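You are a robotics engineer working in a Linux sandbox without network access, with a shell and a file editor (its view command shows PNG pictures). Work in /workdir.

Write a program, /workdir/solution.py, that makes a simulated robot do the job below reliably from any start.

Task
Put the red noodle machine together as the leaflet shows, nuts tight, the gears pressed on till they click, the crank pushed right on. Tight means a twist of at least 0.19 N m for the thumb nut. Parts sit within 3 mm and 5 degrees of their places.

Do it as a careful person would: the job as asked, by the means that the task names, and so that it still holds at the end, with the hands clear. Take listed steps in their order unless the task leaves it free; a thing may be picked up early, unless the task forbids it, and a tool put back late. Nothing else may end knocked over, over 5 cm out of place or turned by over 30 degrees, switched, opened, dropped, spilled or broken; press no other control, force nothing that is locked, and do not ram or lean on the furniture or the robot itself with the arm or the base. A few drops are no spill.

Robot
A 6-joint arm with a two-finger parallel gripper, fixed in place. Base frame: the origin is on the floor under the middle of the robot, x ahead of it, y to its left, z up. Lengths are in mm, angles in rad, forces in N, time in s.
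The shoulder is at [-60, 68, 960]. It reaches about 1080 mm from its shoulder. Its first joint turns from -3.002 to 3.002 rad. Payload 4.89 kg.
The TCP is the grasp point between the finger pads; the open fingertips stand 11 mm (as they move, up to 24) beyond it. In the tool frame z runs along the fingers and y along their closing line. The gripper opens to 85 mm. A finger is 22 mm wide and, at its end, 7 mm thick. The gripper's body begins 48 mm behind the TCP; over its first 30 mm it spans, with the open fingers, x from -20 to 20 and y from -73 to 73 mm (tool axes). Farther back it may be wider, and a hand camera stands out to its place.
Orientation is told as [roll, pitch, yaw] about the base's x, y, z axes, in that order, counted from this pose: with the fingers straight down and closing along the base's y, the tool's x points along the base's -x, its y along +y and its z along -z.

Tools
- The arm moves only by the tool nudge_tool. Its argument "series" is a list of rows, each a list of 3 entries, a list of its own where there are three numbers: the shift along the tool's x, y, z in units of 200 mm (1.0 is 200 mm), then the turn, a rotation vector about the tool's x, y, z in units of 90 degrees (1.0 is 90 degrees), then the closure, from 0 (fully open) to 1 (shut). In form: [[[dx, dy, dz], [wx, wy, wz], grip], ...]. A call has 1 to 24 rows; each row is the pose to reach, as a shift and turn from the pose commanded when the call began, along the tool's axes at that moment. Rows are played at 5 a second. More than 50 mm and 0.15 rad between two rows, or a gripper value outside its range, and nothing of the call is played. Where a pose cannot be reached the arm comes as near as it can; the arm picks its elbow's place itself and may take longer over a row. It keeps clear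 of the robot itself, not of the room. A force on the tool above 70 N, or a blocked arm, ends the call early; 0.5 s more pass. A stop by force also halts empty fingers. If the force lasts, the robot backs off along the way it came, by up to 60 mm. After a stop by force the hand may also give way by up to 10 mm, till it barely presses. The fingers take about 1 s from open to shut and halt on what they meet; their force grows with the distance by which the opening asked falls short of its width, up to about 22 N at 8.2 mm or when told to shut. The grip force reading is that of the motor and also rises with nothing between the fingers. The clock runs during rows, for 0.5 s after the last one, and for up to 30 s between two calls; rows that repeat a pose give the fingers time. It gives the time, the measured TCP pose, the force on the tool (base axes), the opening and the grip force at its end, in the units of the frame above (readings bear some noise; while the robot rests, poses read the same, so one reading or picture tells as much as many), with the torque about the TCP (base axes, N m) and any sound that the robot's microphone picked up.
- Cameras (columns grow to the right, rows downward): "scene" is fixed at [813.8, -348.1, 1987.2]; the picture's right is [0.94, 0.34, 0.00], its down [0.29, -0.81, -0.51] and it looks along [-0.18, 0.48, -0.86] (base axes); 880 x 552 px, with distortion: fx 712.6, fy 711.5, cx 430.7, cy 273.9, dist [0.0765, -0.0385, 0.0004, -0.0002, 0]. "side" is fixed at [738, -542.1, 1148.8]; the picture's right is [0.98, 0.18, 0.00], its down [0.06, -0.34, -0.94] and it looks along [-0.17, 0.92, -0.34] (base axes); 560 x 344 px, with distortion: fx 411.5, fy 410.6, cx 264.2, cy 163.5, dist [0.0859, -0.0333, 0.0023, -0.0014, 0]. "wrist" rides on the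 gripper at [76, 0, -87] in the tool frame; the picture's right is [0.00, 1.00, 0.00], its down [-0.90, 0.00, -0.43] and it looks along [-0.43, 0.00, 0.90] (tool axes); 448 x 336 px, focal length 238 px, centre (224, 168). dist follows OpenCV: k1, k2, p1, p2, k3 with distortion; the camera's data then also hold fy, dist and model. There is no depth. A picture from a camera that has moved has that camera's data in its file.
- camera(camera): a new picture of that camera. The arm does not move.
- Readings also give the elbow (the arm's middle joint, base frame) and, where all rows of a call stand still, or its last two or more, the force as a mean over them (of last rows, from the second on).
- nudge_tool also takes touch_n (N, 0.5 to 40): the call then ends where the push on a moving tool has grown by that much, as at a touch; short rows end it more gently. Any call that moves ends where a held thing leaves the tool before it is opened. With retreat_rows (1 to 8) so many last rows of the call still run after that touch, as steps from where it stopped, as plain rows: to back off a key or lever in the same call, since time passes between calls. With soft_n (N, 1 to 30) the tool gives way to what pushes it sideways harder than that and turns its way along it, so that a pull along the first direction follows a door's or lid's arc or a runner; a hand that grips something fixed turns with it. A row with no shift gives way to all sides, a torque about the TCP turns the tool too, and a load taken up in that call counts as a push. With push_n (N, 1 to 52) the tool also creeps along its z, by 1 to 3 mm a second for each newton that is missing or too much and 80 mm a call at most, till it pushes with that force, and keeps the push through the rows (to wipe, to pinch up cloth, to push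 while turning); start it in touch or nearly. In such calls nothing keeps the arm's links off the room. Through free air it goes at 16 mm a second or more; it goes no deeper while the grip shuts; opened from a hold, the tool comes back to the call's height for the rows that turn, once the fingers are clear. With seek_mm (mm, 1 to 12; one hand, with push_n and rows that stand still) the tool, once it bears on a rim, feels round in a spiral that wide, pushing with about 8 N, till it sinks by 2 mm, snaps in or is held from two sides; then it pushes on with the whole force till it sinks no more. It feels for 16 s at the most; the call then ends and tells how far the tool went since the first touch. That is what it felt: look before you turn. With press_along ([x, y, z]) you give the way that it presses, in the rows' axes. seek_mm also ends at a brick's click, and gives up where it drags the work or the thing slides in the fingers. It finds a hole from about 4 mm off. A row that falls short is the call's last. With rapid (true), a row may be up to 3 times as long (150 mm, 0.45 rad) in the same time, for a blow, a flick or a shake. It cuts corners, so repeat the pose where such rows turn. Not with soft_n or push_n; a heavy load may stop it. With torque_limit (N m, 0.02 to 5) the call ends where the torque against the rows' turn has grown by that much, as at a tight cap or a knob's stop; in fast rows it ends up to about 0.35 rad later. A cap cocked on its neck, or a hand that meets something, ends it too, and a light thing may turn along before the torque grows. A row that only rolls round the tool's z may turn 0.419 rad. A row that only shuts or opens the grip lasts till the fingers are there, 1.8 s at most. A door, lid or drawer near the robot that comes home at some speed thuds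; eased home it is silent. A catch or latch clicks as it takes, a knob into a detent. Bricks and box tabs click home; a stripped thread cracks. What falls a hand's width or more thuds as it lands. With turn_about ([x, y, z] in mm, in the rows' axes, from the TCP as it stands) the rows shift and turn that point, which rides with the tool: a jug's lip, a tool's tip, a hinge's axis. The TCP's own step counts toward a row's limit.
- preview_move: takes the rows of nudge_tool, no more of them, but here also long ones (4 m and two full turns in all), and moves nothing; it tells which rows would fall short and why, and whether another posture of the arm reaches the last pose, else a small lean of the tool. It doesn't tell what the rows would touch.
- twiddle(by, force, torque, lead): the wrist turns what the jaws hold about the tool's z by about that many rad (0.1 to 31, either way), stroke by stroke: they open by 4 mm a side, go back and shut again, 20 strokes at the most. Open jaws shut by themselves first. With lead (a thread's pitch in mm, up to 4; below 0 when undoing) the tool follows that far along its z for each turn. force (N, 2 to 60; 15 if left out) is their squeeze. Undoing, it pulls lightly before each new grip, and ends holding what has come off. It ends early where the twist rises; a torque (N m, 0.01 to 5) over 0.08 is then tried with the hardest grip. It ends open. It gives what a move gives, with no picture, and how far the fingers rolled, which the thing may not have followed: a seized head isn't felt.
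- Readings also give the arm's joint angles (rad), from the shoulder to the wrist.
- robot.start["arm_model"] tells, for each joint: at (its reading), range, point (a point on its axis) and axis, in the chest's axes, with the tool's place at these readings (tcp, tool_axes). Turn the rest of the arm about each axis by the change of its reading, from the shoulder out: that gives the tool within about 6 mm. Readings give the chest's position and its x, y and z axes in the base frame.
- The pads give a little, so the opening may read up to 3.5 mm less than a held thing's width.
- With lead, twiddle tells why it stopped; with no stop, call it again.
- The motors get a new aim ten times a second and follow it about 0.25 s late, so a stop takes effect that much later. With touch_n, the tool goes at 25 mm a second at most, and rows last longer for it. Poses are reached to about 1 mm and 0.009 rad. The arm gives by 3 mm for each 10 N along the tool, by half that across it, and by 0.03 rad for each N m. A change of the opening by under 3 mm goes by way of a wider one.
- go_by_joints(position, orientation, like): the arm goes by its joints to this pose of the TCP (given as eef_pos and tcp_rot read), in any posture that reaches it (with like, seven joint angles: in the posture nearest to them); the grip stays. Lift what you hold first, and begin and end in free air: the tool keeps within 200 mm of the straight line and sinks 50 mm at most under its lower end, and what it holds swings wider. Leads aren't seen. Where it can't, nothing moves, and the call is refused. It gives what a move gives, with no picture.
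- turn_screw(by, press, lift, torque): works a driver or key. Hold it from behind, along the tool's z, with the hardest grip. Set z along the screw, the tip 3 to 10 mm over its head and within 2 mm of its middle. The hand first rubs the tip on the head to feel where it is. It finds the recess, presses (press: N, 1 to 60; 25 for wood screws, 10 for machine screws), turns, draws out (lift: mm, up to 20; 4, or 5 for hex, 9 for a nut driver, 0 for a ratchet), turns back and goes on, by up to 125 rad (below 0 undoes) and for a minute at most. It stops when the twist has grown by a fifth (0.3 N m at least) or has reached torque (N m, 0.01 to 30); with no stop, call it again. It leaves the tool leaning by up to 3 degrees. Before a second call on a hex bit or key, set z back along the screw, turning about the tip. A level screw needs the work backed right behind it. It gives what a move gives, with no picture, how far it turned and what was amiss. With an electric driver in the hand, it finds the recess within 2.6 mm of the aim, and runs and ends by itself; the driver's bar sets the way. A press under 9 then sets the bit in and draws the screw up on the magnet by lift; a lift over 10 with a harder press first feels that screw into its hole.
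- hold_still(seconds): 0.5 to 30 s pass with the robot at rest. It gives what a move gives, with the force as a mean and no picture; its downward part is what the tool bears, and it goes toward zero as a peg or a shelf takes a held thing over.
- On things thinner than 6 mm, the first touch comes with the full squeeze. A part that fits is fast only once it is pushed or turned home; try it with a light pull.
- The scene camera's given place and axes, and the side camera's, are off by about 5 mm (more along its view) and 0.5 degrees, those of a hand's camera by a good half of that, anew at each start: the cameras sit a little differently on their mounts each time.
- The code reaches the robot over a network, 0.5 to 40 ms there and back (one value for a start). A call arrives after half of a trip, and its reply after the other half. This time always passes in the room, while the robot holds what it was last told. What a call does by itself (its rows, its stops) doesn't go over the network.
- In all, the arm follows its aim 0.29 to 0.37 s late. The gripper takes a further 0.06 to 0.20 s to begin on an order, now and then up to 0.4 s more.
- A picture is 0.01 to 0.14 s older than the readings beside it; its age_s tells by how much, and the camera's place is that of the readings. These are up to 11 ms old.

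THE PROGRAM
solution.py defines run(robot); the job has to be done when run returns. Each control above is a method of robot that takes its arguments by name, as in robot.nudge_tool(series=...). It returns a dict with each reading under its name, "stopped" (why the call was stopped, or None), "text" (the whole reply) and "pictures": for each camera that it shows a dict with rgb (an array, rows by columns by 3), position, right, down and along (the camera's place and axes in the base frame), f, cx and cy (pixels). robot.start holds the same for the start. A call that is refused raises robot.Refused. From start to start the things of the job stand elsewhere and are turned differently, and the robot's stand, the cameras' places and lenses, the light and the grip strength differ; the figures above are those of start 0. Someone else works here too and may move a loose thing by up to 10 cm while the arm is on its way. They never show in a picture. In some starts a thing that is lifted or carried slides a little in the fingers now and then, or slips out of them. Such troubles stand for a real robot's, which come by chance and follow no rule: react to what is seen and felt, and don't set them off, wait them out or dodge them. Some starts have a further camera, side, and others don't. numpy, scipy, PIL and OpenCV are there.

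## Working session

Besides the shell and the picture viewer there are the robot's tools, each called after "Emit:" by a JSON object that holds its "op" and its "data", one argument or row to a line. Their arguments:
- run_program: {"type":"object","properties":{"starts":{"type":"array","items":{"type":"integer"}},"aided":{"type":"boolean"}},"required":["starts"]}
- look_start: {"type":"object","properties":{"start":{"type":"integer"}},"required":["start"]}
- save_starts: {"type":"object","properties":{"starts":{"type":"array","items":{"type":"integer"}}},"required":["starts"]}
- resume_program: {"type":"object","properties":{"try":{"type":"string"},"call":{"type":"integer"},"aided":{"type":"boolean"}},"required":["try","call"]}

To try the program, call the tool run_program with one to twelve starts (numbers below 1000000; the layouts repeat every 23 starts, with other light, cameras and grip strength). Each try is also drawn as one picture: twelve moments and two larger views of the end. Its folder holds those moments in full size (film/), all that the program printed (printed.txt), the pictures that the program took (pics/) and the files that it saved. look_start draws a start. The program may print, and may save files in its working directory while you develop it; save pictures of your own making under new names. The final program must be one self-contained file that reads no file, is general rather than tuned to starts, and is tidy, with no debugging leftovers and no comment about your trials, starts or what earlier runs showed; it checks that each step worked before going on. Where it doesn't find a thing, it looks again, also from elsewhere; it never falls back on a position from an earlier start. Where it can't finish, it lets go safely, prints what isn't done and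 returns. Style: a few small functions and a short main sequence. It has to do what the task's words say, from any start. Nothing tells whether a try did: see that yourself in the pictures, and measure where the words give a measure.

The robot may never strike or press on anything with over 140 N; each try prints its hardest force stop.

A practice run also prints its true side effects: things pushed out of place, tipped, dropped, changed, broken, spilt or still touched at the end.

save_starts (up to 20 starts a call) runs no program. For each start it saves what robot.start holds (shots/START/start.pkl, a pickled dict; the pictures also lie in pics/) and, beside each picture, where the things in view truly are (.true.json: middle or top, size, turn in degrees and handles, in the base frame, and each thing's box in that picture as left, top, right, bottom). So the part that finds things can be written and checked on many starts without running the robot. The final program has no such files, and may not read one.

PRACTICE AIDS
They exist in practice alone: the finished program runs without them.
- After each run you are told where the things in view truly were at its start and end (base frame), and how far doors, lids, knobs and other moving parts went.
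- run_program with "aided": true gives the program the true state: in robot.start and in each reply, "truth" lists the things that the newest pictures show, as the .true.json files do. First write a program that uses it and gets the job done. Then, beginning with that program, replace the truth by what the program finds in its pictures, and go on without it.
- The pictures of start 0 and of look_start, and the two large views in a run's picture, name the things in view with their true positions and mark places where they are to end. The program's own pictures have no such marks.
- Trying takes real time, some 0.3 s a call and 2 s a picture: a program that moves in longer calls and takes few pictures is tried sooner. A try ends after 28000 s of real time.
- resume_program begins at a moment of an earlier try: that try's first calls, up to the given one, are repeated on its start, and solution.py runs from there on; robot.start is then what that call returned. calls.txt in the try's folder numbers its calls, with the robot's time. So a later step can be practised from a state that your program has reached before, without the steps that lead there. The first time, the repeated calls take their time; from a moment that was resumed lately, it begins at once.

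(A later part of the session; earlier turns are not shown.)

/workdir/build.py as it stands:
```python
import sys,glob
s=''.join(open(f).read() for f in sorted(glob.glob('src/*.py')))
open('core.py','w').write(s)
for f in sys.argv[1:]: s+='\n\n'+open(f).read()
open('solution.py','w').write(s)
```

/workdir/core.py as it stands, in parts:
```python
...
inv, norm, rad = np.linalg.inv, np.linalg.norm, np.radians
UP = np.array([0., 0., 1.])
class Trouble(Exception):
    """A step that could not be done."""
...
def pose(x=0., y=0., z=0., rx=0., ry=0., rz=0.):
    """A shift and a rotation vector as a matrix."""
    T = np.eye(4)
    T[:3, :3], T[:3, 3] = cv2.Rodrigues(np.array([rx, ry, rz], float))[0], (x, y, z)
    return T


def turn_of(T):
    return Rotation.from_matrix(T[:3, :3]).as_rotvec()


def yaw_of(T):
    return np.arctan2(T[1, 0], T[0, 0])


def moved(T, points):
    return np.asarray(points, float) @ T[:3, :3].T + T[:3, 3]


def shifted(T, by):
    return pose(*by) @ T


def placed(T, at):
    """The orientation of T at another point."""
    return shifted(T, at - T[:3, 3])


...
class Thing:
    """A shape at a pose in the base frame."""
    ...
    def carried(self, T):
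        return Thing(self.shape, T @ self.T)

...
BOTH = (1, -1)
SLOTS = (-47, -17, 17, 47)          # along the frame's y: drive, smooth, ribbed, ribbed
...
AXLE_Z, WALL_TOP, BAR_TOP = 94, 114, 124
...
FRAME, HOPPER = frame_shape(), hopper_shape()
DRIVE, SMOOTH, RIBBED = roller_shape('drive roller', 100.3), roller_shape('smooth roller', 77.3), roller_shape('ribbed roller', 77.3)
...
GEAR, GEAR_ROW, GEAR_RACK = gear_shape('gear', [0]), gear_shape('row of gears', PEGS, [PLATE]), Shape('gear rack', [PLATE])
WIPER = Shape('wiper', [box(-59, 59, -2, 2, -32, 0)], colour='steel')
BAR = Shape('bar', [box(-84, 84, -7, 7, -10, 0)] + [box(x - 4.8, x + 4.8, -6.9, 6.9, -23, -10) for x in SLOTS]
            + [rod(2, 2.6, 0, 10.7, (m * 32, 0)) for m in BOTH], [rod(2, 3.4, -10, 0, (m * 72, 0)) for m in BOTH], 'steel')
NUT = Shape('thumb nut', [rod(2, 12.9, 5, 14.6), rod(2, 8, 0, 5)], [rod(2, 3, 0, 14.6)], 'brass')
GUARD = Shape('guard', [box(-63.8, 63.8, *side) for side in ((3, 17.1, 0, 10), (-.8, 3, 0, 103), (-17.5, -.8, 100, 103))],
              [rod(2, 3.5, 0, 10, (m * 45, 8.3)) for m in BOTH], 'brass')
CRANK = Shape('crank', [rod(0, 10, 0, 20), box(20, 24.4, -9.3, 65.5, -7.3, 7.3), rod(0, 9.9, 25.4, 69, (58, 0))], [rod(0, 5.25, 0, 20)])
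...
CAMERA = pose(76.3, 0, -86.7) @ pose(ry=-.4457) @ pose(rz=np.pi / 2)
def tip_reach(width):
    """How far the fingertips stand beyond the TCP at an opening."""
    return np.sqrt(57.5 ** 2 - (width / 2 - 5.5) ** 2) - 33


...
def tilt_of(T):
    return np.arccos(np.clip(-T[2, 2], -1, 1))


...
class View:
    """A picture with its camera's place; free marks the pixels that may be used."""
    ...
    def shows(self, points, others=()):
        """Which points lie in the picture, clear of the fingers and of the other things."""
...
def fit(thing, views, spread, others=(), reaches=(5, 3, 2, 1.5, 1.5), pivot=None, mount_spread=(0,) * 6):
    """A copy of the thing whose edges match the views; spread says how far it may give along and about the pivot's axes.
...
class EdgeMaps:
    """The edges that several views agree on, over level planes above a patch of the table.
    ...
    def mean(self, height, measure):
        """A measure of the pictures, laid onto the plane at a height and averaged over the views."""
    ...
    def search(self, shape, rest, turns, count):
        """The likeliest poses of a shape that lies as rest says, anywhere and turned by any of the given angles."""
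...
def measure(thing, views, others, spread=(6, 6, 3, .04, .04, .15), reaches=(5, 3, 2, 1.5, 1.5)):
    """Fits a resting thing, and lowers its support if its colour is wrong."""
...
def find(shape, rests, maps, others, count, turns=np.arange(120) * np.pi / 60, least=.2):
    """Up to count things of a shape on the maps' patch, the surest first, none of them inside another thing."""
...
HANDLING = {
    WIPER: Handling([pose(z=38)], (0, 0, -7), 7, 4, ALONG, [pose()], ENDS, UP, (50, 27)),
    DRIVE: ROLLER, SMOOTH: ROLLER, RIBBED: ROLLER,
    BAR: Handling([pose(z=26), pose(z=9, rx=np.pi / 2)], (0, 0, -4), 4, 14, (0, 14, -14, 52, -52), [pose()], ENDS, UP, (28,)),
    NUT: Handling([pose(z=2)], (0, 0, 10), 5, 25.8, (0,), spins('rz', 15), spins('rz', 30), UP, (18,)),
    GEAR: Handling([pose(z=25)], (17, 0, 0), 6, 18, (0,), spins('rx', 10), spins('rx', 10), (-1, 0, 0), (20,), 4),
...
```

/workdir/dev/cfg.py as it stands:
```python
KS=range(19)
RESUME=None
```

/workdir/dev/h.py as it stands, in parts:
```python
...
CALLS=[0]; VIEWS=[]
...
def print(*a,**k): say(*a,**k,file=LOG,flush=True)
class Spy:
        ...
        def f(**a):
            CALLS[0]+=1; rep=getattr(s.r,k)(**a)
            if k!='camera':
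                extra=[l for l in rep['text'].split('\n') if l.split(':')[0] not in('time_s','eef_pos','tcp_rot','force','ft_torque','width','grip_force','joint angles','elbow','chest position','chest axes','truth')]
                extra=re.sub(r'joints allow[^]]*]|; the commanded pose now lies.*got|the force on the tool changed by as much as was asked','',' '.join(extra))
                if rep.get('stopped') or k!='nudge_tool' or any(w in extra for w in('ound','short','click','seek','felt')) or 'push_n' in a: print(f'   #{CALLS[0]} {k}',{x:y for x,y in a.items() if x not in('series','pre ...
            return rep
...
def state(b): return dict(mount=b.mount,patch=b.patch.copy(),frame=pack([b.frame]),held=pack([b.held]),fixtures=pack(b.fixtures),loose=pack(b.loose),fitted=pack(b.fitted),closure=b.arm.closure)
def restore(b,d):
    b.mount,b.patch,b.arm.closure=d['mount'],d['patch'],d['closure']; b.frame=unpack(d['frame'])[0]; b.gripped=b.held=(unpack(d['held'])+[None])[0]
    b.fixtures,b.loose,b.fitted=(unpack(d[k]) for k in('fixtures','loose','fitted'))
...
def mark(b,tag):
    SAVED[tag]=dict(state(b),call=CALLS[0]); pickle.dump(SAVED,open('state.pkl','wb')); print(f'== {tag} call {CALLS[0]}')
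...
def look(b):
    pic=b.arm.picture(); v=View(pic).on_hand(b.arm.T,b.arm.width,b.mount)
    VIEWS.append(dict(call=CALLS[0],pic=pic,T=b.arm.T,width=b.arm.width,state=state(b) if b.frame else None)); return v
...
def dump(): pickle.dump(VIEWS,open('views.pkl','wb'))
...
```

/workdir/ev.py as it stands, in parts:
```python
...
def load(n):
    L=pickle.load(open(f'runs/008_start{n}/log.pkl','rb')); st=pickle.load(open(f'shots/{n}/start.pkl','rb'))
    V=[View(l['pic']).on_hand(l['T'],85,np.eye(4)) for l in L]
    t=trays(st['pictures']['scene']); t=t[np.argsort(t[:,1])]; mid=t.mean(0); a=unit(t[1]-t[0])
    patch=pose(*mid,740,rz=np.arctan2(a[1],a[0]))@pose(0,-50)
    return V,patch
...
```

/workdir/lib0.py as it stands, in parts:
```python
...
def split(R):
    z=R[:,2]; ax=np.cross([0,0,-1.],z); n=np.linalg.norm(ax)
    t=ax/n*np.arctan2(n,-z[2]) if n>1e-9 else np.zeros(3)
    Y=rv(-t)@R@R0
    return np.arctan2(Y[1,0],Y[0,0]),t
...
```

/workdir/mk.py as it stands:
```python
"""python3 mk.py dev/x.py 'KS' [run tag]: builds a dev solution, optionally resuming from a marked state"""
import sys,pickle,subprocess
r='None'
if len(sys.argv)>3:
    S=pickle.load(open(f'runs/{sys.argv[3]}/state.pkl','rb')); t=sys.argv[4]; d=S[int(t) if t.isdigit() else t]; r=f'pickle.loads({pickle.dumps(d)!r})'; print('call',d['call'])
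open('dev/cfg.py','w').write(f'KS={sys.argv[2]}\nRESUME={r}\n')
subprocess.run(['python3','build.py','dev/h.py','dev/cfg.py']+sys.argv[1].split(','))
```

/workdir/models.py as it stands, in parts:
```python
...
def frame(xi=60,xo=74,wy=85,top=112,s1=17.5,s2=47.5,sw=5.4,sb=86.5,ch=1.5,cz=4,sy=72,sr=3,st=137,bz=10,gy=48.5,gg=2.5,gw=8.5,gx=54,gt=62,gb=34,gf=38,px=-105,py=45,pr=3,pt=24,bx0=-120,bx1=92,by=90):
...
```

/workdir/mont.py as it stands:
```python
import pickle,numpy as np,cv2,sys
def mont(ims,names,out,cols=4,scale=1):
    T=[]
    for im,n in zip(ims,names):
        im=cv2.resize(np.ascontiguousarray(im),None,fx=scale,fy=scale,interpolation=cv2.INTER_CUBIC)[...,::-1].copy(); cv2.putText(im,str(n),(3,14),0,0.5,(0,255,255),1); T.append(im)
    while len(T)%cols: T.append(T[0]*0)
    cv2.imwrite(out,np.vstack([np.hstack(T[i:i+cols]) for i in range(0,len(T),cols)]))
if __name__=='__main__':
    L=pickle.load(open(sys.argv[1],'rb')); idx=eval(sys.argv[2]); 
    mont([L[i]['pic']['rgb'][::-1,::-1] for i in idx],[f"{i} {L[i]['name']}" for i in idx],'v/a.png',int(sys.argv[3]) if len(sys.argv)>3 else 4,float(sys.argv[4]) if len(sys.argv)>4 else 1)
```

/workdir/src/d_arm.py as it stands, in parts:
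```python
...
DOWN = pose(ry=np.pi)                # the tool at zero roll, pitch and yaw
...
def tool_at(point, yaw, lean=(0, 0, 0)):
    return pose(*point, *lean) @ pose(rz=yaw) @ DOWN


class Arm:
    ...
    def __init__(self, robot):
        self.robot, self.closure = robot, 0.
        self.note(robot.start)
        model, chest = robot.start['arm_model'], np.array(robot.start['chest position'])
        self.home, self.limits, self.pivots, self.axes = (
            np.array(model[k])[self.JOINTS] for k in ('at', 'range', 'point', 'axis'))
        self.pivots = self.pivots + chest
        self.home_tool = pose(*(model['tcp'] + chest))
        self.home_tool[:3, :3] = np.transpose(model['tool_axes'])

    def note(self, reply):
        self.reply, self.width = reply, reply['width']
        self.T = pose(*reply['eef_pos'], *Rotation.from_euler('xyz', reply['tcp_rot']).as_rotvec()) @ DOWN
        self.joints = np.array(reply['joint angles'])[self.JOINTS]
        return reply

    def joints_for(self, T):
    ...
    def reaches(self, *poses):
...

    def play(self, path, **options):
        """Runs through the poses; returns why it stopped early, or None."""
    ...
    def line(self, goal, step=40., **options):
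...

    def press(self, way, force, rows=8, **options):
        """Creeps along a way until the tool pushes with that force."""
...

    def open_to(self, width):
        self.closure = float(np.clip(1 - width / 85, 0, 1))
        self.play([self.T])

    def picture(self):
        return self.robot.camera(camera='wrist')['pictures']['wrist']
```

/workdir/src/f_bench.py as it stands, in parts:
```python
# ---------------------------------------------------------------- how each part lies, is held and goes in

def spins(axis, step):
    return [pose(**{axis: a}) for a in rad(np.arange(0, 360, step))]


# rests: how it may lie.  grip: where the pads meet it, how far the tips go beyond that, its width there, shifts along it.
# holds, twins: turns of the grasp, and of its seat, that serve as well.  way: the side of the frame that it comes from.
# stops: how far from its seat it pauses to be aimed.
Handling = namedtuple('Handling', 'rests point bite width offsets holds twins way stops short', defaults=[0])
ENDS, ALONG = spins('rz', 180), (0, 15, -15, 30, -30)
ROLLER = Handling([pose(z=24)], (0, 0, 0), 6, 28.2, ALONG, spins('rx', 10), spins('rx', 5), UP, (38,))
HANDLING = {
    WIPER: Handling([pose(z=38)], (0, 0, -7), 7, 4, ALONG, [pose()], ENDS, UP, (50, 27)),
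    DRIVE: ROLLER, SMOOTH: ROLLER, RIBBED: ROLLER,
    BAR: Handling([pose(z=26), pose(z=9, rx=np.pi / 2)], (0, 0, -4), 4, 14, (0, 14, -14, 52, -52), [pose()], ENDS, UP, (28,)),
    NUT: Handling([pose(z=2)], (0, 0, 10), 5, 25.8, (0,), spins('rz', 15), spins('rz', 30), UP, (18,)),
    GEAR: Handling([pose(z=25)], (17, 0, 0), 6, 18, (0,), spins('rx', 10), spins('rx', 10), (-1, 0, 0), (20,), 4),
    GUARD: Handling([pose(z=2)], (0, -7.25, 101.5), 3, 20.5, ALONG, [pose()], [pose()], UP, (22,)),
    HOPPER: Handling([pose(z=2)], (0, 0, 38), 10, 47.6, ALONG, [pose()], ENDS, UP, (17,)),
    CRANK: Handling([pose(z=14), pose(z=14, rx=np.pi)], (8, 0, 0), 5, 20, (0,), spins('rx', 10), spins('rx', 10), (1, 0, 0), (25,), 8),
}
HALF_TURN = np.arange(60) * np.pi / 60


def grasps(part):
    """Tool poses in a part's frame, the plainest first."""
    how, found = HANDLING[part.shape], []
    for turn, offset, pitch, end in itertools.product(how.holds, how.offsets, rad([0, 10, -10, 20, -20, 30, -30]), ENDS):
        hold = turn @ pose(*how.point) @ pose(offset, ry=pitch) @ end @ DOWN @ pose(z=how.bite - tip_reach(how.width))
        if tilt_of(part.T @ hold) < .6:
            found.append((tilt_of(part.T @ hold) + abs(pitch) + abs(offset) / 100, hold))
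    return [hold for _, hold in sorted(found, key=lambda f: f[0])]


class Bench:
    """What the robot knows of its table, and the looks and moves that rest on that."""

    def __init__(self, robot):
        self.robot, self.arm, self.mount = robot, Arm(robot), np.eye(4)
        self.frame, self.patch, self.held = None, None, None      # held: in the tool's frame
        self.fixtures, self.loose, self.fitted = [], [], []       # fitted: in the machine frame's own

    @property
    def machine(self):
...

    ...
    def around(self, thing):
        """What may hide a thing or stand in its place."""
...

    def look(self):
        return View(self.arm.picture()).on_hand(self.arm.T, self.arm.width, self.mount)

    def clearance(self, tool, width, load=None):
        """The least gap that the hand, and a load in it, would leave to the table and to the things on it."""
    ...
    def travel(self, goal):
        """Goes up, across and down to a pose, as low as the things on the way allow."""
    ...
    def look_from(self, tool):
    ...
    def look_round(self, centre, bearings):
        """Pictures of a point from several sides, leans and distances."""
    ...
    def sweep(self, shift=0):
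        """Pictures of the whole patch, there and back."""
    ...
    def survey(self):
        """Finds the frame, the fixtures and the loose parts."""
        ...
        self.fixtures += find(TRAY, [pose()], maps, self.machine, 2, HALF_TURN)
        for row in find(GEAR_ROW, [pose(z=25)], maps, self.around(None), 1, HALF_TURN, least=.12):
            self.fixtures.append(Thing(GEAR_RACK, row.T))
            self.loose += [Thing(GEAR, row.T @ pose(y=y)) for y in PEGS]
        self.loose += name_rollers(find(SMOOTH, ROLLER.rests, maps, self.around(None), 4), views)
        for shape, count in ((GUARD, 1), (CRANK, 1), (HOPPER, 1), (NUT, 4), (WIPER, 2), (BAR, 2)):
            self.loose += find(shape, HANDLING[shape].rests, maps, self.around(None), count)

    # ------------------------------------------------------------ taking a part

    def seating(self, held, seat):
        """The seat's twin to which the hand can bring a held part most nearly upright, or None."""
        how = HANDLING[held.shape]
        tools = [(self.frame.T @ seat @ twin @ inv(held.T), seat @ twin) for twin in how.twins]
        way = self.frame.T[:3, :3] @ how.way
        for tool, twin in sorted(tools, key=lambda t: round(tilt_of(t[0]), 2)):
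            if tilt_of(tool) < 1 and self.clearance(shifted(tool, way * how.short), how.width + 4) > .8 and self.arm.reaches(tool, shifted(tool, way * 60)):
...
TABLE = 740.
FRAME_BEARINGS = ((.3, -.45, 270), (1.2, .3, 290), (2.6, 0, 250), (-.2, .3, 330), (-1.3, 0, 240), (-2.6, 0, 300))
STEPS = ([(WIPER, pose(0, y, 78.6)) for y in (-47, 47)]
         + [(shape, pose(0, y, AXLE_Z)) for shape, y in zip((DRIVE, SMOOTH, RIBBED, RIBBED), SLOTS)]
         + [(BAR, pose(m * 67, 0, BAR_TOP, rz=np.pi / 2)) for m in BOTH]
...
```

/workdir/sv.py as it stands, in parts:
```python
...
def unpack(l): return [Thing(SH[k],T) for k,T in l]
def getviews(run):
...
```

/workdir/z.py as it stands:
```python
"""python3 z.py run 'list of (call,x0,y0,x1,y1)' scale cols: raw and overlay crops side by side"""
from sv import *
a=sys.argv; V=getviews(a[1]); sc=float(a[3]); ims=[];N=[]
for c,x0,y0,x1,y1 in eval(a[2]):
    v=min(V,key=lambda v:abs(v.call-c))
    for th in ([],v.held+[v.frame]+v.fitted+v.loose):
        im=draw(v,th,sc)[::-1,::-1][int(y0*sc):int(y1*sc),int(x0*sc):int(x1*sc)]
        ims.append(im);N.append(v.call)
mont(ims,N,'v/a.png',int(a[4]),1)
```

View /workdir/runs/012_start2/film/11_566s.png

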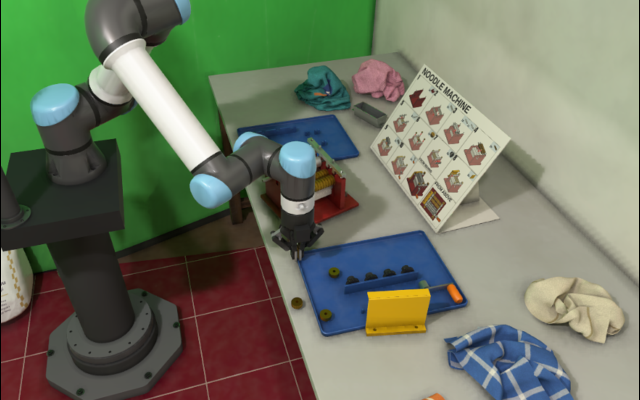

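```bash
cd /workdir
cat > t17.py <<'E'
from sv import *
V=getviews('012_start2'); S=pickle.load(open('runs/012_start2/state.pkl','rb'))
F0=unpack(S[0]['frame'])[0]
np.set_printoptions(precision=2,suppress=True,linewidth=170)
for v in V:
    if v.s and v.call>43 and v.shows(moved(F0.T,F0.shape.points)).mean()>.3:
        s=fit(F0,[v],(2,2,.1,.001,.001,.02),v.held+v.fitted); z=fit(F0,[v],np.zeros(6),v.held+v.fitted,reaches=(1.5,))
        D=inv(F0.T)@s.T
        print(v.call,'d',D[:2,3],'%.2f'%np.degrees(yaw_of(D)),'sup %.2f ev %.0f | %.2f %.0f'%(s.support,s.evidence,z.support,z.evidence),'tilt %.0f'%np.degrees(tilt_of(v.tool)))
E
python3 t17.py
```

```text
59 d [0.08 0.1 ] -0.16 sup 0.46 ev 150 | 0.43 116 tilt 1
61 d [-0.02 -0.33] -0.41 sup 0.46 ev 135 | 0.33 26 tilt 0
65 d [-0.14  0.27] -0.05 sup 0.50 ev 143 | 0.43 99 tilt 1
72 d [0.03 0.34] -0.06 sup 0.45 ev 139 | 0.39 96 tilt 0
86 d [0.11 0.01] 0.04 sup 0.41 ev 110 | 0.39 101 tilt 0
88 d [-0.08  0.17] 0.04 sup 0.41 ev 122 | 0.40 115 tilt 0
95 d [0.06 0.48] 0.10 sup 0.41 ev 118 | 0.37 83 tilt 0
109 d [-0.   -0.11] -0.16 sup 0.51 ev 161 | 0.50 151 tilt 1
111 d [-0.14  0.04] -0.12 sup 0.52 ev 137 | 0.50 115 tilt 1
118 d [0.32 0.24] -0.06 sup 0.51 ev 141 | 0.43 86 tilt 0
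132 d [-0.34 -0.04] -0.04 sup 0.35 ev 52 | 0.31 16 tilt 45
134 d [-0.11 -0.42] -0.07 sup 0.33 ev 20 | 0.30 7 tilt 45
141 d [-0.46  0.1 ] 0.13 sup 0.35 ev 48 | 0.26 -20 tilt 45
155 d [-0.09 -0.07] 0.10 sup 0.39 ev 83 | 0.34 64 tilt 40
157 d [-0.25 -0.09] 0.15 sup 0.28 ev 19 | 0.24 -9 tilt 40
164 d [-0.04 -0.4 ] -0.00 sup 0.47 ev 137 | 0.40 94 tilt 40
178 d [-0.53 -0.6 ] 0.04 sup 0.41 ev 100 | 0.24 -23 tilt 45
180 d [-0.36 -0.71] 0.00 sup 0.43 ev 100 | 0.21 -35 tilt 45
187 d [ 0.11 -0.96] 0.08 sup 0.40 ev 86 | 0.26 10 tilt 45
202 d [ 0.4  -0.42] -0.06 sup 0.53 ev 89 | 0.44 50 tilt 1
204 d [0.41 0.08] 0.06 sup 0.57 ev 99 | 0.52 82 tilt 1
211 d [ 1.02 -0.31] 0.06 sup 0.48 ev 93 | 0.33 25 tilt 1
225 d [-0.04 -0.03] 0.08 sup 0.41 ev 49 | 0.41 48 tilt 1
227 d [ 0.39 -0.16] 0.12 sup 0.46 ev 61 | 0.39 45 tilt 0
234 d [0.16 0.03] 0.10 sup 0.38 ev 44 | 0.36 34 tilt 1
249 d [0.61 0.34] -0.27 sup 0.47 ev 44 | 0.44 35 tilt 0
251 d [0.68 0.24] -0.22 sup 0.48 ev 42 | 0.32 15 tilt 0
260 d [ 0.8 -1.2] 0.05 sup 0.49 ev 52 | 0.35 8 tilt 1
```

```bash
cd /workdir; cat > t18.py <<'E'
from sv import *
L=pickle.load(open('runs/012_start2/views.pkl','rb'))
np.set_printoptions(precision=2,suppress=True,linewidth=170)
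R=[]
for l in L:
    v=View(l['pic']); C=l['T']@CAMERA
    R.append(np.r_[l['call'],v.T[:3,3]-C[:3,3],np.degrees(turn_of(v.T@inv(C))),np.degrees(turn_of(inv(C)@v.T)),l['pic'].get('age_s',-1)])
R=np.array(R); m=np.median(R,0); print(m, R.std(0))
for r in R:
    if r[0] in (59,61,65,72,132,134,141,178,180,187,202,204,211,249,251,260): print(r[0],(r-m)[1:7],r[-1])
print(L[0]['pic'].keys())
E
python3 t18.py
```

```text
[118.     1.06  -0.8   -0.66   0.12   0.03  -0.08   0.09  -0.06   0.06   0.12] [80.31  0.17  0.14  0.16  0.04  0.05  0.03  0.08  0.07  0.04  0.01]
59.0 [ 0.19  0.01 -0.   -0.01 -0.08 -0.01] 0.116
61.0 [ 0.06 -0.06 -0.29  0.03 -0.03  0.01] 0.128
65.0 [-0.01  0.23  0.    0.02 -0.03 -0.02] 0.103
72.0 [ 0.11 -0.11  0.11 -0.03 -0.1  -0.02] 0.11
132.0 [-0.19  0.03  0.05 -0.05 -0.02 -0.06] 0.112
134.0 [ 0.41 -0.11 -0.19 -0.01  0.05 -0.04] 0.12
141.0 [ 0.05  0.01  0.14  0.01  0.   -0.  ] 0.129
178.0 [-0.21 -0.05  0.16 -0.01 -0.05 -0.07] 0.124
180.0 [-0.31 -0.05  0.16 -0.05 -0.07 -0.03] 0.122
187.0 [ 0.05  0.12  0.11 -0.05 -0.05  0.03] 0.11
202.0 [-0.03 -0.07 -0.17  0.03  0.07  0.02] 0.124
204.0 [-0.17  0.11  0.1   0.   -0.02  0.02] 0.132
211.0 [0.2  0.2  0.15 0.04 0.06 0.01] 0.115
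249.0 [-0.11 -0.09  0.21  0.07 -0.03  0.02] 0.124
251.0 [ 0.42 -0.03 -0.22  0.03 -0.03 -0.03] 0.126
260.0 [ 0.1   0.11 -0.12  0.06  0.03 -0.  ] 0.106
dict_keys(['position', 'right', 'down', 'along', 'f', 'cx', 'cy', 'age_s', 'rgb'])
```

```bash
cd /workdir; cat > t19.py <<'E'
from sv import *
np.set_printoptions(precision=2,suppress=True,linewidth=170)
def d6(T): return np.r_[T[:3,3],np.degrees(turn_of(T))]
V=getviews(sys.argv[1])
g=None
for v in V:
    if v.s and v.held:
        h=v.held[0]; how=HANDLING[h.shape]
        if g is None: g=h.carried(inv(v.tool))
        if h.shape.name.split()[-1] not in sys.argv[2]: continue
        P=v.tool@pose(z=tip_reach(how.width)-how.bite); out=[]
        for dx in (-4,-2,0,2,4):
            t=g.carried(v.tool).carried(P@pose(dx)@inv(P))
            s=fit(t,[v],(1,.3,.5,.01,.02,.01),reaches=(3,2,1.5,1.5),pivot=P)
            d=d6(inv(P)@s.T@inv(v.tool@g.T)@P); out.append('%5.1f %4.1f %4.1f:%3.0f'%(d[0],d[2],d[4],s.evidence))
        print(v.call,h.shape.name[:6],' | '.join(out))
    else: g=None
E
python3 t19.py 012_start2 roller,wiper,bar
```

```text
56 wiper  -3.9 -0.0  0.2: 13 |  -0.7 -0.0  0.5: 33 |   1.0 -0.1  0.4: 39 |   2.0 -0.1  0.3: 36 |   4.5 -0.0  0.0: 21
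59 wiper  -3.7 -0.0  0.3: 32 |  -1.2 -0.0  0.5: 21 |   0.4 -0.1  0.3: 27 |   2.0 -0.0  0.6: 40 |   3.8 -0.1  0.2: 23
61 wiper  -3.3 -0.0  0.4: 25 |  -1.8 -0.0  0.4: 24 |   0.1 -0.1 -0.1: 27 |   1.7 -0.0  0.7: 42 |   3.5 -0.1  0.1: 38
65 wiper  -3.6  0.0  0.2: 41 |  -1.9 -0.0  0.1: 39 |   0.0 -0.0  0.1: 25 |   2.5  0.0  0.2: 25 |   3.7 -0.1  0.0: 35
84 wiper  -3.5  0.0  0.3: 47 |  -1.4 -0.0 -0.0: 54 |  -0.0 -0.0  0.3: 51 |   1.7 -0.0  0.2: 39 |   3.4 -0.1  0.4: 35
86 wiper  -3.5 -0.0  0.3: 43 |  -1.3 -0.1  0.2: 42 |   0.3 -0.1  0.3: 39 |   1.7 -0.1  0.2: 29 |   3.9 -0.1  0.4: 24
88 wiper  -4.2 -0.1  0.1: 48 |  -1.7 -0.1  0.2: 44 |   0.1 -0.1  0.2: 42 |   2.5 -0.1  0.4: 35 |   3.9 -0.1  0.2: 32
107 drive   -3.1  0.3 -0.7: 33 |  -2.3  0.3 -0.7: 36 |  -0.3  0.3 -0.3: 50 |   1.2  0.3 -0.7: 42 |   3.7  0.3 -0.8: 27
109 drive   -3.3 -0.1 -0.5: 40 |  -2.4 -0.1 -0.4: 39 |  -0.6 -0.0 -0.2: 56 |   1.1 -0.1 -0.6: 50 |   3.3 -0.1 -0.8: 38
111 drive   -3.3 -0.0 -0.5: 38 |  -2.9 -0.0 -0.5: 36 |  -0.5 -0.0 -0.1: 51 |   1.2 -0.0 -0.6: 45 |   3.1 -0.0 -1.2: 41
130 smooth  -3.4 -0.1 -1.2: 37 |  -2.7 -0.1 -1.0: 39 |  -0.5 -0.1 -0.3: 48 |   1.0 -0.0 -0.9: 42 |   3.7  0.0 -1.1: 29
132 smooth  -3.4 -0.2 -0.9: 27 |  -2.6 -0.1 -0.7: 29 |  -0.4 -0.1 -0.2: 37 |   1.1 -0.2 -1.0: 38 |   3.8 -0.2 -1.3: 24
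134 smooth  -3.1 -0.4 -1.2: 30 |  -2.7 -0.4 -0.9: 31 |  -0.5 -0.3 -0.2: 37 |   1.0 -0.3 -0.9: 37 |   4.1 -0.3 -1.2: 21
153 ribbed  -4.5 -0.1  0.3:  9 |  -2.6 -0.1  0.4: 15 |  -0.5  0.0  0.5: 27 |   2.1 -0.1  0.0:  6 |   3.6 -0.3 -0.5: 10
155 ribbed  -3.3 -0.0 -0.6:  4 |  -1.0 -0.0 -0.5: 14 |  -0.5  0.0  0.6: 15 |   0.7 -0.1 -1.0: 17 |   3.6 -0.0 -0.6:  5
157 ribbed  -4.4 -0.1  0.3:  5 |  -2.6 -0.1  0.2:  7 |  -0.5 -0.0  0.5: 23 |   1.3 -0.1  0.3: 14 |   3.6 -0.2 -0.5:  4
176 ribbed  -3.5  0.0  0.2:  5 |  -1.3  0.1  0.2: 21 |   0.2 -0.1 -0.6: 20 |   1.9 -0.0  0.3:  2 |   3.6 -0.1 -0.2:  4
178 ribbed  -3.7 -0.0 -0.1: -6 |  -1.4 -0.1 -0.1:  9 |   0.2 -0.1 -0.7: 16 |   1.9 -0.0  0.1:-11 |   3.6 -0.1 -0.3: -6
180 ribbed  -3.5  0.0  0.3: -3 |  -1.4 -0.0  0.1:  9 |   0.2 -0.1 -0.5:  7 |   1.9 -0.1  0.3: -7 |   3.3 -0.2 -0.1: -6
200 bar  -4.8 -0.2 -0.4: 33 |  -1.2  0.4 -0.1: 50 |  -0.5  0.2 -0.2: 68 |   2.1 -0.2 -1.1: 44 |   3.8  0.0 -0.3: 42
202 bar  -3.9 -0.1 -0.0: 19 |  -0.3 -0.1 -0.2: 48 |  -0.3 -0.1 -0.3: 48 |   2.2 -0.2 -1.2: 28 |   4.1 -0.1 -0.2: 26
204 bar  -4.5 -0.2 -0.2: 23 |  -0.4  0.0 -0.3: 54 |  -0.3 -0.0 -0.3: 54 |   2.0 -0.1 -1.1: 32 |   4.0 -0.0 -0.2: 30
223 bar  -3.7  0.3  1.6: 35 |  -0.9  0.2  0.1: 46 |  -0.2 -0.2 -0.1: 62 |   1.9  0.0 -1.5: 26 |   4.4  0.1  0.8: 29
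225 bar  -3.5 -0.0  0.5: 29 |  -0.4 -0.1  0.1: 61 |  -0.4 -0.1  0.1: 62 |   2.3 -0.3 -1.0: 29 |   4.3 -0.2  0.1: 30
227 bar  -3.5  0.1  1.8: 27 |  -1.3  0.0  0.7: 37 |   0.3 -0.5  0.1: 60 |   1.2 -0.7 -0.2: 38 |   4.8 -0.2  0.9: 24
```

```bash
cd /workdir; cp -r src src_old1; python3 - <<'E'
import re
s=open('src/f_bench.py').read()
head,rest=s.split("class Bench:")
bench="class Bench:"+rest.split("    # ------------------------------------------------------------ taking a part")[0]
open('src/c_handling.py','w').write('''# ---------------------------------------------------------------- how each part lies, is held and goes in

def spins(axis, step):
    return [pose(**{axis: a}) for a in rad(np.arange(0, 360, step))]


# rests: how it may lie.  point, bite, width: where the pads meet it, how far the tips go beyond that, its width there.
# offsets, holds: shifts and turns of the grasp that serve as well.  twins: turns of its seat that look the same.
# way: the side of the frame that it comes from.  entry: how far from its seat it first meets the machine.
# short: how far from its seat the fingers may leave it.
Handling = namedtuple('Handling', 'rests point bite width offsets holds twins way entry short')
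ENDS, ALONG, ROUND, ONLY = spins('rz', 180), (0, 15, -15, 30, -30), spins('rx', 10), [pose()]
ROLLER = Handling([pose(z=24)], (0, 0, 0), 6, 28.2, ALONG, ROUND, spins('rx', 5), UP, 34, 0)
HANDLING = {
    WIPER: Handling([pose(z=38)], (0, 0, -7), 7, 4, ALONG, ONLY, ENDS, UP, 23, 0),
    DRIVE: ROLLER, SMOOTH: ROLLER, RIBBED: ROLLER,
    BAR: Handling([pose(z=26), pose(z=9, rx=np.pi / 2)], (0, 0, -4), 4, 14, (0, 14, -14, 52, -52), ONLY, ENDS, UP, 24, 0),
    NUT: Handling([pose(z=2)], (0, 0, 11), 3, 25.8, (0,), spins('rz', 15), spins('rz', 30), UP, 14, 7),
    GEAR: Handling([pose(z=25)], (17, 0, 0), 6, 18, (0,), ROUND, ROUND, (-1, 0, 0), 16, 4),
    GUARD: Handling([pose(z=2)], (0, -7.25, 101.5), 3, 20.5, ALONG, ONLY, ONLY, UP, 18, 0),
    HOPPER: Handling([pose(z=2)], (0, 0, 38), 10, 47.6, ALONG, ONLY, ENDS, UP, 12, 0),
    CRANK: Handling([pose(z=14), pose(z=14, rx=np.pi)], (8, 0, 0), 5, 20, (0,), ROUND, ROUND, (1, 0, 0), 22, 8),
}

# The leaflet's steps: each part with its seat in the frame.
STEPS = ([(WIPER, pose(0, y, 78.6)) for y in (-47, 47)]
         + [(shape, pose(0, y, AXLE_Z)) for shape, y in zip((DRIVE, SMOOTH, RIBBED, RIBBED), SLOTS)]
         + [(BAR, pose(m * 67, 0, BAR_TOP, rz=np.pi / 2)) for m in BOTH]
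         + [(NUT, pose(m * 67, n * 72, BAR_TOP)) for m in BOTH for n in BOTH]
         + [(GEAR, pose(-80.1, y, AXLE_Z, rz=np.pi)) for y in SLOTS]
         + [(GUARD, pose(-101.7, 0, 12.5, rz=np.pi / 2)), (HOPPER, pose(0, -32, 115)), (CRANK, pose(80.3, -47, AXLE_Z, rx=-np.pi / 2))])


''')
bench=bench.replace("""    def look(self):
""","""    def look(self):
        self.arm.rest()
""")
open('src/f_bench.py','w').write('''# ---------------------------------------------------------------- the table and what is on it

TABLE = 740.
HALF_TURN = np.arange(60) * np.pi / 60
FRAME_BEARINGS = ((.3, -.45, 270), (1.2, .3, 290), (2.6, 0, 250), (-.2, .3, 330), (-1.3, 0, 240), (-2.6, 0, 300))


'''+bench+'''    def search(self, shape, near=None):
        """Looks for parts of a shape round a place, or else all over the table."""
        if near is None:
            maps = EdgeMaps(self.sweep(), self.patch @ pose(0, -50), (660, 400))
        else:
            near = placed(self.patch, np.r_[near[:2], self.patch[2, 3]])
            maps = EdgeMaps(self.look_round(near[:3, 3], SEARCH_BEARINGS), near, (170, 170))
        self.loose += find(shape, HANDLING[shape].rests, maps, self.around(None), 1, least=.3)


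''')
s=open('src/f_bench.py').read().replace("(-2.6, 0, 300))\n","(-2.6, 0, 300))\nSEARCH_BEARINGS = ((0, -.3, 330), (0, .3, 330), (1.5, .3, 300), (-1.5, .3, 300))\n")
open('src/f_bench.py','w').write(s)
s=open('src/d_arm.py').read()
s=s.replace("""    def picture(self):""","""    def rest(self):
        self.note(self.robot.hold_still(seconds=.5))

    def picture(self):""")
s=s.replace("""        self.robot, self.closure = robot, 0.
""","""        self.robot, self.closure, self.least_width = robot, 0., None
""")
s=s.replace("""        self.joints = np.array(reply['joint angles'])[self.JOINTS]
        return reply
""","""        if self.least_width and self.width < self.least_width:
            self.least_width = None
            raise Trouble('the part slipped out of the fingers')
        return reply
""")
s=s.replace("""        self.closure = float(np.clip(1 - width / 85, 0, 1))
""","""        self.closure, self.least_width = float(np.clip(1 - width / 85, 0, 1)), None
""")
open('src/d_arm.py','w').write(s)
E
cat > src/g_job.py <<'E'
# ---------------------------------------------------------------- taking parts and putting them in

ASIDES = ((0, 0), (1.3, 0), (-1.3, 0), (0, 1.2), (0, -1.2), (2.6, 0), (-2.6, 0))


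def grasps(part):
    """Tool poses in a part's frame, the plainest first."""
    how, found = HANDLING[part.shape], []
    for turn, offset, pitch, end in itertools.product(how.holds, how.offsets, rad([0, 10, -10, 20, -20, 30, -30]), ENDS):
        hold = turn @ pose(*how.point) @ pose(offset, ry=pitch) @ end @ DOWN @ pose(z=how.bite - tip_reach(how.width))
        if tilt_of(part.T @ hold) < .6:
            found.append((tilt_of(part.T @ hold) + abs(pitch) + abs(offset) / 100, hold))
    return [hold for _, hold in sorted(found, key=lambda f: f[0])]


class Fitter(Bench):
    """Takes the parts from the table and puts them into the frame."""

    def seating(self, held, seat):
        """The seat's twin to which the hand can bring a held part most nearly upright, or None."""
        how = HANDLING[held.shape]
        way = self.frame.T[:3, :3] @ how.way
        tools = [(self.frame.T @ seat @ twin @ inv(held.T), seat @ twin) for twin in how.twins]
        for tool, twin in sorted(tools, key=lambda t: round(tilt_of(t[0]), 2)):
            if (tilt_of(tool) < 1 and self.clearance(shifted(tool, way * how.short), how.width + 4) > .8
                    and self.arm.reaches(tool, shifted(tool, way * 60))):
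                return twin
        return None

    def plan_grasp(self, part, seat):
        """A grasp that the arm reaches, that leaves room for the fingers, and that suits the seat; and its opening."""
        width = HANDLING[part.shape].width
        for slack, margin in ((7, 1.8), (4, 1.2), (2.5, .3)):
            for hold in grasps(part):
                tool, opening = part.T @ hold, width + 2 * slack
                if (self.arm.reaches(tool, tool @ pose(z=-45), shifted(tool, UP * 35))
                        and all(self.clearance(tool @ pose(z=-back), opening) > margin for back in (0, 12, 30))
                        and self.seating(Thing(part.shape, inv(hold)), seat) is not None):
                    return hold, opening
        raise Trouble(f'no way to grip the {part.shape.name}')

    def locate(self, shape):
        """A loose part of that shape; one that is missing is looked for where it was last, then everywhere."""
        for near in [None, None] if self.last_seen is None else [self.last_seen, None, None]:
            if not any(t.shape is shape for t in self.loose):
                self.search(shape, near)
        for part in self.loose:
            if part.shape is shape:
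                return part
        raise Trouble(f'no {shape.name} was found')

    def confirm(self, part, views):
        """Measures a part anew; one that the last view does not show in its place is given up as missing."""
        seen = measure(part, views, self.around(part), spread=(4, 4, 2, .02, .02, .03), reaches=(8, 5, 3, 2, 1.5))
        last = fit(seen, views[-1:], (3, 3, .1, .001, .001, .03), self.around(part), reaches=(6, 4, 2, 1.5))
        print('   confirm', part.shape.name, (seen.centre - part.centre).round(1), 'z %.1f' % (seen.T - self.patch)[2, 3], '%.2f %.2f' % (seen.support, last.support), (last.centre - seen.centre).round(1))  # DEV
        if seen.support < .2 or last.support < .17 or norm(last.centre - seen.centre) > 3:
            self.loose.remove(part)
            self.last_seen = part.centre
            raise Trouble(f'the {part.shape.name} is not where it was')
        part.T = seen.T

    def take(self, part, seat):
        """Looks at a part from close by, grips it and lifts it out."""
        arm, how = self.arm, HANDLING[part.shape]
        tool = part.T @ self.plan_grasp(part, seat)[0]
        arm.open_to(85)
        views = [self.look_from(tool @ pose(-50, 30, -110)), self.look_from(tool @ pose(z=-55))]
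        self.confirm(part, views)
        hold, opening = self.plan_grasp(part, seat)
        arm.open_to(opening)
        self.approach(part.T @ hold @ pose(z=-45))
        for back in (20, 0):
            if arm.line(part.T @ hold @ pose(z=-back), step=5, touch_n=6):
                raise Trouble(f'the fingers met something at the {part.shape.name}')
        self.confirm(part, views + [self.look()])
        arm.open_to(0)
        if not how.width - 4.5 < arm.width < how.width + 2:
            raise Trouble(f'the fingers did not close on the {part.shape.name}')
        self.loose.remove(part)
        self.held, arm.least_width = part.carried(inv(arm.T)), max(1.5, how.width - 7)
        self.held.T[1, 3] -= moved(self.held.T, moved(hold, (0, 0, tip_reach(how.width) - how.bite)))[1]
        if part.shape is GEAR:
            arm.line(shifted(arm.T, part.T[:3, 0] * 26), step=5)
        arm.line(shifted(arm.T, UP * 35), step=7)
        self.check_held(self.look())

    def approach(self, goal):
        if norm((goal - self.arm.T)[:3, 3]) < 25 and norm(turn_of(inv(goal) @ self.arm.T)) < .3:
            self.arm.line(goal)
        else:
            self.travel(goal)

    def check_held(self, view):
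        """Measures the part in the fingers; it is taken to have slid only where that fits clearly better."""
        how, part = HANDLING[self.held.shape], self.held.carried(self.arm.T)
        pads = self.arm.T @ pose(z=tip_reach(how.width) - how.bite)
        slides = [pose(x, 0, z, ry=pitch) for x in (-4, -2, 0, 2, 4) for z in (0, 3) for pitch in (-.06, 0, .06)]
        tries = [fit(part.carried(pads @ slide @ inv(pads)), [view], (1, .2, .5, .005, .02, .005), reaches=(4, 2.5, 1.5), pivot=pads) for slide in slides]
        best, same = max(tries, key=lambda t: t.evidence), fit(part, [view], (.1, .2, .1, .005, .002, .005), reaches=(2, 1.5, 1.5), pivot=pads)
        print(f'   #{CALLS[0]} held', d6(inv(pads) @ same.T @ inv(part.T) @ pads).round(1), '%.0f' % same.evidence, d6(inv(pads) @ best.T @ inv(part.T) @ pads).round(1), '%.0f w%.1f' % (best.evidence, self.arm.width))  # DEV
        if best.evidence > same.evidence + 20 and part.shape is not WIPER:
            same = best
        self.held = same.carried(inv(self.arm.T))

    def check_frame(self, view):
        seen = fit(self.frame, [view], (2, 2, .1, .001, .001, .02), self.around(self.frame))
        print('      frame', d6(inv(self.frame.T) @ seen.T)[[0, 1, 5]].round(1), '%.2f' % seen.support)  # DEV
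        if norm(seen.centre - self.frame.centre) > 1.2 or norm(turn_of(inv(self.frame.T) @ seen.T)) > .01:
            self.frame = seen

    def aim(self):
        view = self.look()
        self.check_held(view)
        self.check_frame(view)

    def tool_for(self, seat, back=0.):
        """Where the tool must be for the held part to stand that far before its seat."""
        return self.frame.T @ shifted(seat, np.multiply(HANDLING[self.held.shape].way, back)) @ inv(self.held.T)

    def stand_off(self, seat):
        """How far the held part is from its seat."""
        return (inv(self.frame.T) @ self.arm.T @ self.held.T - seat)[:3, 3] @ HANDLING[self.held.shape].way

    def push(self, way, force, **options):
        """Pushes along a way until the tool goes no further."""
        for _ in range(4):
            before = self.arm.T
            self.arm.press(way, force, **options)
            if (self.arm.T - before)[:3, 3] @ way < .7:
                break

    def enter_askew(self, seat):
        """A wiper is hardly shorter than the gap between the walls, so it goes down askew and is turned straight there."""
        for turn in (.3, -.3):
            askew = seat @ pose(rz=turn)
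            if self.arm.reaches(self.tool_for(askew, 26), self.tool_for(askew, 80)):
                break
        self.travel(self.tool_for(askew, 80))
        self.aim()
        if self.arm.line(self.tool_for(askew, 29), step=5, touch_n=4):
            raise Trouble('the wiper did not go between the walls')
        self.arm.play([self.tool_for(seat @ pose(rz=turn * k), 29) for k in (.7, .4, .25, .15, .07, 0)])

    def insert(self, seat):
        """Brings the held part into its seat; where it lands on a rim, it is drawn back and tried a little to one side."""
        arm, shape, how = self.arm, self.held.shape, HANDLING[self.held.shape]
        inward = -self.frame.T[:3, :3] @ how.way
        if shape is WIPER:
            self.enter_askew(seat)
        else:
            self.travel(self.tool_for(seat, how.entry + 45))
            self.aim()
            arm.line(self.tool_for(seat, how.entry + 10), step=5, touch_n=4)
        for a, b in ASIDES:
            self.aim()
            goal = shifted(seat, (a, b, 0) if how.way[2] else (0, a, b))
            for back in (6, 3):
                arm.line(self.tool_for(goal, how.entry + back), step=3)
            arm.line(self.tool_for(goal, how.short - 1), step=2, touch_n=5)
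            print('  at', shape.name, off(self, seat), 'tilt %.0f' % np.degrees(tilt_of(arm.T)))  # DEV
            if shape not in (GEAR, CRANK) or self.stand_off(seat) > how.short + 2:
                self.push(inward, 5)
            print('  pushed', off(self, seat), arm.reply['force'], arm.reply['ft_torque'])  # DEV
            if self.stand_off(seat) < how.short + (2.5 if shape is NUT else 4.5):
                return
            arm.line(shifted(arm.T, -inward * (how.entry + 8 - self.stand_off(seat))), step=4)
        raise Trouble(f'the {shape.name} did not go in')

    def release(self):
        self.arm.open_to(HANDLING[self.held.shape].width + 5)
        self.held = None
        self.arm.line(self.arm.T @ pose(z=-50), step=12)

    def tighten(self, seat):
        """Turns the nut down its stud until the twist says that it is tight."""
        arm = self.arm
        arm.least_width = None
        for _ in range(6):
            text = arm.note(self.robot.twiddle(by=31, force=15, torque=.26, lead=1.))['text']
            print('  twiddled', off(self, seat))  # DEV
            if 'rose to the torque' in text:
                return
            arm.line(self.tool_for(seat, max(self.stand_off(seat) - 1, 0)), step=3)
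        raise Trouble('the thumb nut did not get tight')

    def press_home(self, shape, seat):
        """Pushes a gear or the crank along its shaft with the shut fingertips."""
        arm, how = self.arm, HANDLING[shape]
        inward, end = -self.frame.T[:3, :3] @ how.way, moved(self.frame.T @ seat, ({GEAR: 16.1, CRANK: 24.4}[shape], 0, 0))
        tools = [tool_at(end - inward * 11 + UP * (tip_reach(0) - 6), yaw_of(self.frame.T) + turn) for turn in (0, np.pi)]
        tool = min((T for T in tools if arm.reaches(T, shifted(T, UP * 50 - inward * 20))), key=lambda T: norm(turn_of(inv(T) @ arm.T)))
        arm.open_to(0)
        self.approach(shifted(tool, UP * 45 - inward * 18))
        arm.line(shifted(tool, -inward * 18), step=5, touch_n=5)
        arm.line(shifted(tool, inward * 2), step=2, touch_n=4)
        for force in (6, 10, 14, 18, 24, 30):
            arm.press(inward, force, rows=10)
            print('  home', force, ((arm.T - tool)[:3, 3] @ self.frame.T[:3, :3]).round(1), (arm.reply['force'] @ self.frame.T[:3, :3]).round(1))  # DEV
            if 'click' in arm.reply['text']:
                break
        arm.line(shifted(arm.T, -inward * 10), step=4)
        arm.line(shifted(arm.T, UP * 50), step=12)

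    def inspect(self, shape, seat):
        """Whether the part is seen to sit in its seat."""
        view = self.look()
        self.check_frame(view)
        part = Thing(shape, self.frame.T @ seat)
        seen = fit(part, [view], (1.5, 1.5, 1.5, .02, .02, .02), self.around(None))
        print('  inspect', ((seen.centre - part.centre) @ self.frame.T[:3, :3]).round(1), '%.2f' % seen.support)  # DEV

    def clear_hand(self):
        """After trouble: gives up what has slipped away, and backs the hand off."""
        arm = self.arm
        if self.held and not arm.least_width:
            self.held, self.last_seen = None, arm.T[:3, 3]
        if self.held:
            raise Trouble('still holding')
        arm.open_to(arm.width + 8)
        arm.line(arm.T @ pose(z=-50), step=12)

    def mount_part(self, shape, seat):
        """One step of the leaflet, tried again where it goes wrong."""
        for _ in range(5):
            try:
                if not self.held:
                    self.take(self.locate(shape), seat)
                    mark(self, f'{len(self.fitted)}h')  # DEV
                twin = self.seating(self.held, seat)
                self.insert(twin)
                if shape is NUT:
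                    self.tighten(twin)
                self.release()
                if shape in (GEAR, CRANK):
                    self.press_home(shape, seat)
                self.inspect(shape, twin)
                self.fitted.append(Thing(shape, seat))
                return
            except Trouble as trouble:
                print(f'{trouble}; trying again')
                self.clear_hand()
        raise Trouble(f'the {shape.name} could not be put in')
E
sed -i 's/self.frame, self.patch, self.held = None, None, None      # held/self.frame = self.patch = self.held = self.last_seen = None      # held/' src/f_bench.py
cat > dev/x1.py <<'E'
def off(b,seat): return (d6(inv(b.frame.T)@b.arm.T@b.held.T@inv(placed(seat,np.zeros(3))))-np.r_[seat[:3,3],0,0,0]).round(1)
def run(robot):
    b=Fitter(Spy(robot))
    try:
        if RESUME: restore(b,RESUME); CALLS[0]=RESUME['call']
        else: b.survey(); mark(b,0)
        for k in KS:
            b.mount_part(*STEPS[k]); mark(b,k+1)
    except Trouble as t: print('TROUBLE',t); say('TROUBLE',t,len(b.fitted))
    finally: dump()
E
sed -i 's/    pic=b.arm.picture(); v=View/    b.arm.rest(); pic=b.arm.picture(); v=View/; s/if rep.get(.stopped.) or k!=.nudge_tool./if rep.get("stopped") or k not in("nudge_tool","hold_still")/; s/ or .push_n. in a: print/: print/' dev/h.py; grep -n "stopped" dev/h.py; python3 mk.py dev/x1.py "range(19)"; cat t14.py
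```

```text
15:                if rep.get("stopped") or k not in("nudge_tool","hold_still") or any(w in extra for w in('ound','short','click','seek','felt')): print(f'   #{CALLS[0]} {k}',{x:y for x,y in a.items() if x not in('series','press_along')},'F',np.array(rep['force']),'w',rep['width'],'|',extra[:400])
from ev import *
class R: pass
def bench(n):
    r=R(); r.start=pickle.load(open(f'shots/{n}/start.pkl','rb')); r.camera=lambda camera:r.start
    return Bench(r)
if __name__=='__main__':
  for n in range(23):
    b=bench(n); ok=b.find_trays(); t=trays(b.robot.start['pictures']['scene']); print(n,ok and (b.patch[:2,3]-t.mean(0)).round(),end=' ')
  for n in (0,9,22):
    b=bench(n); V,b.patch,K=cal(n); b.patch[2,3]=K[0].T[2,3]; b.frame=K[0]; b.fixtures=[k for k in K if k.shape in(TRAY,LEAFLET)]; b.loose=[k for k in K[1:] if k not in b.fixtures]; print('\nstart',n)
    for shape,seat in STEPS:
        part=[p for p in b.loose if p.shape is shape][0]; t0=time.time()
        try:
            hold,op=b.plan_grasp(part,seat); tw=b.seating(Thing(shape,inv(hold)),seat)
            print(shape.name[:5],round(np.degrees(tilt_of(part.T@hold))),round(np.degrees(tilt_of(b.frame.T@tw@hold))),op,'%.1fs'%(time.time()-t0),end=' | ')
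        except Trouble as e: print(e,'%.1fs'%(time.time()-t0),end=' | ')
        b.loose.remove(part); b.fitted.append(Thing(shape,seat))
```

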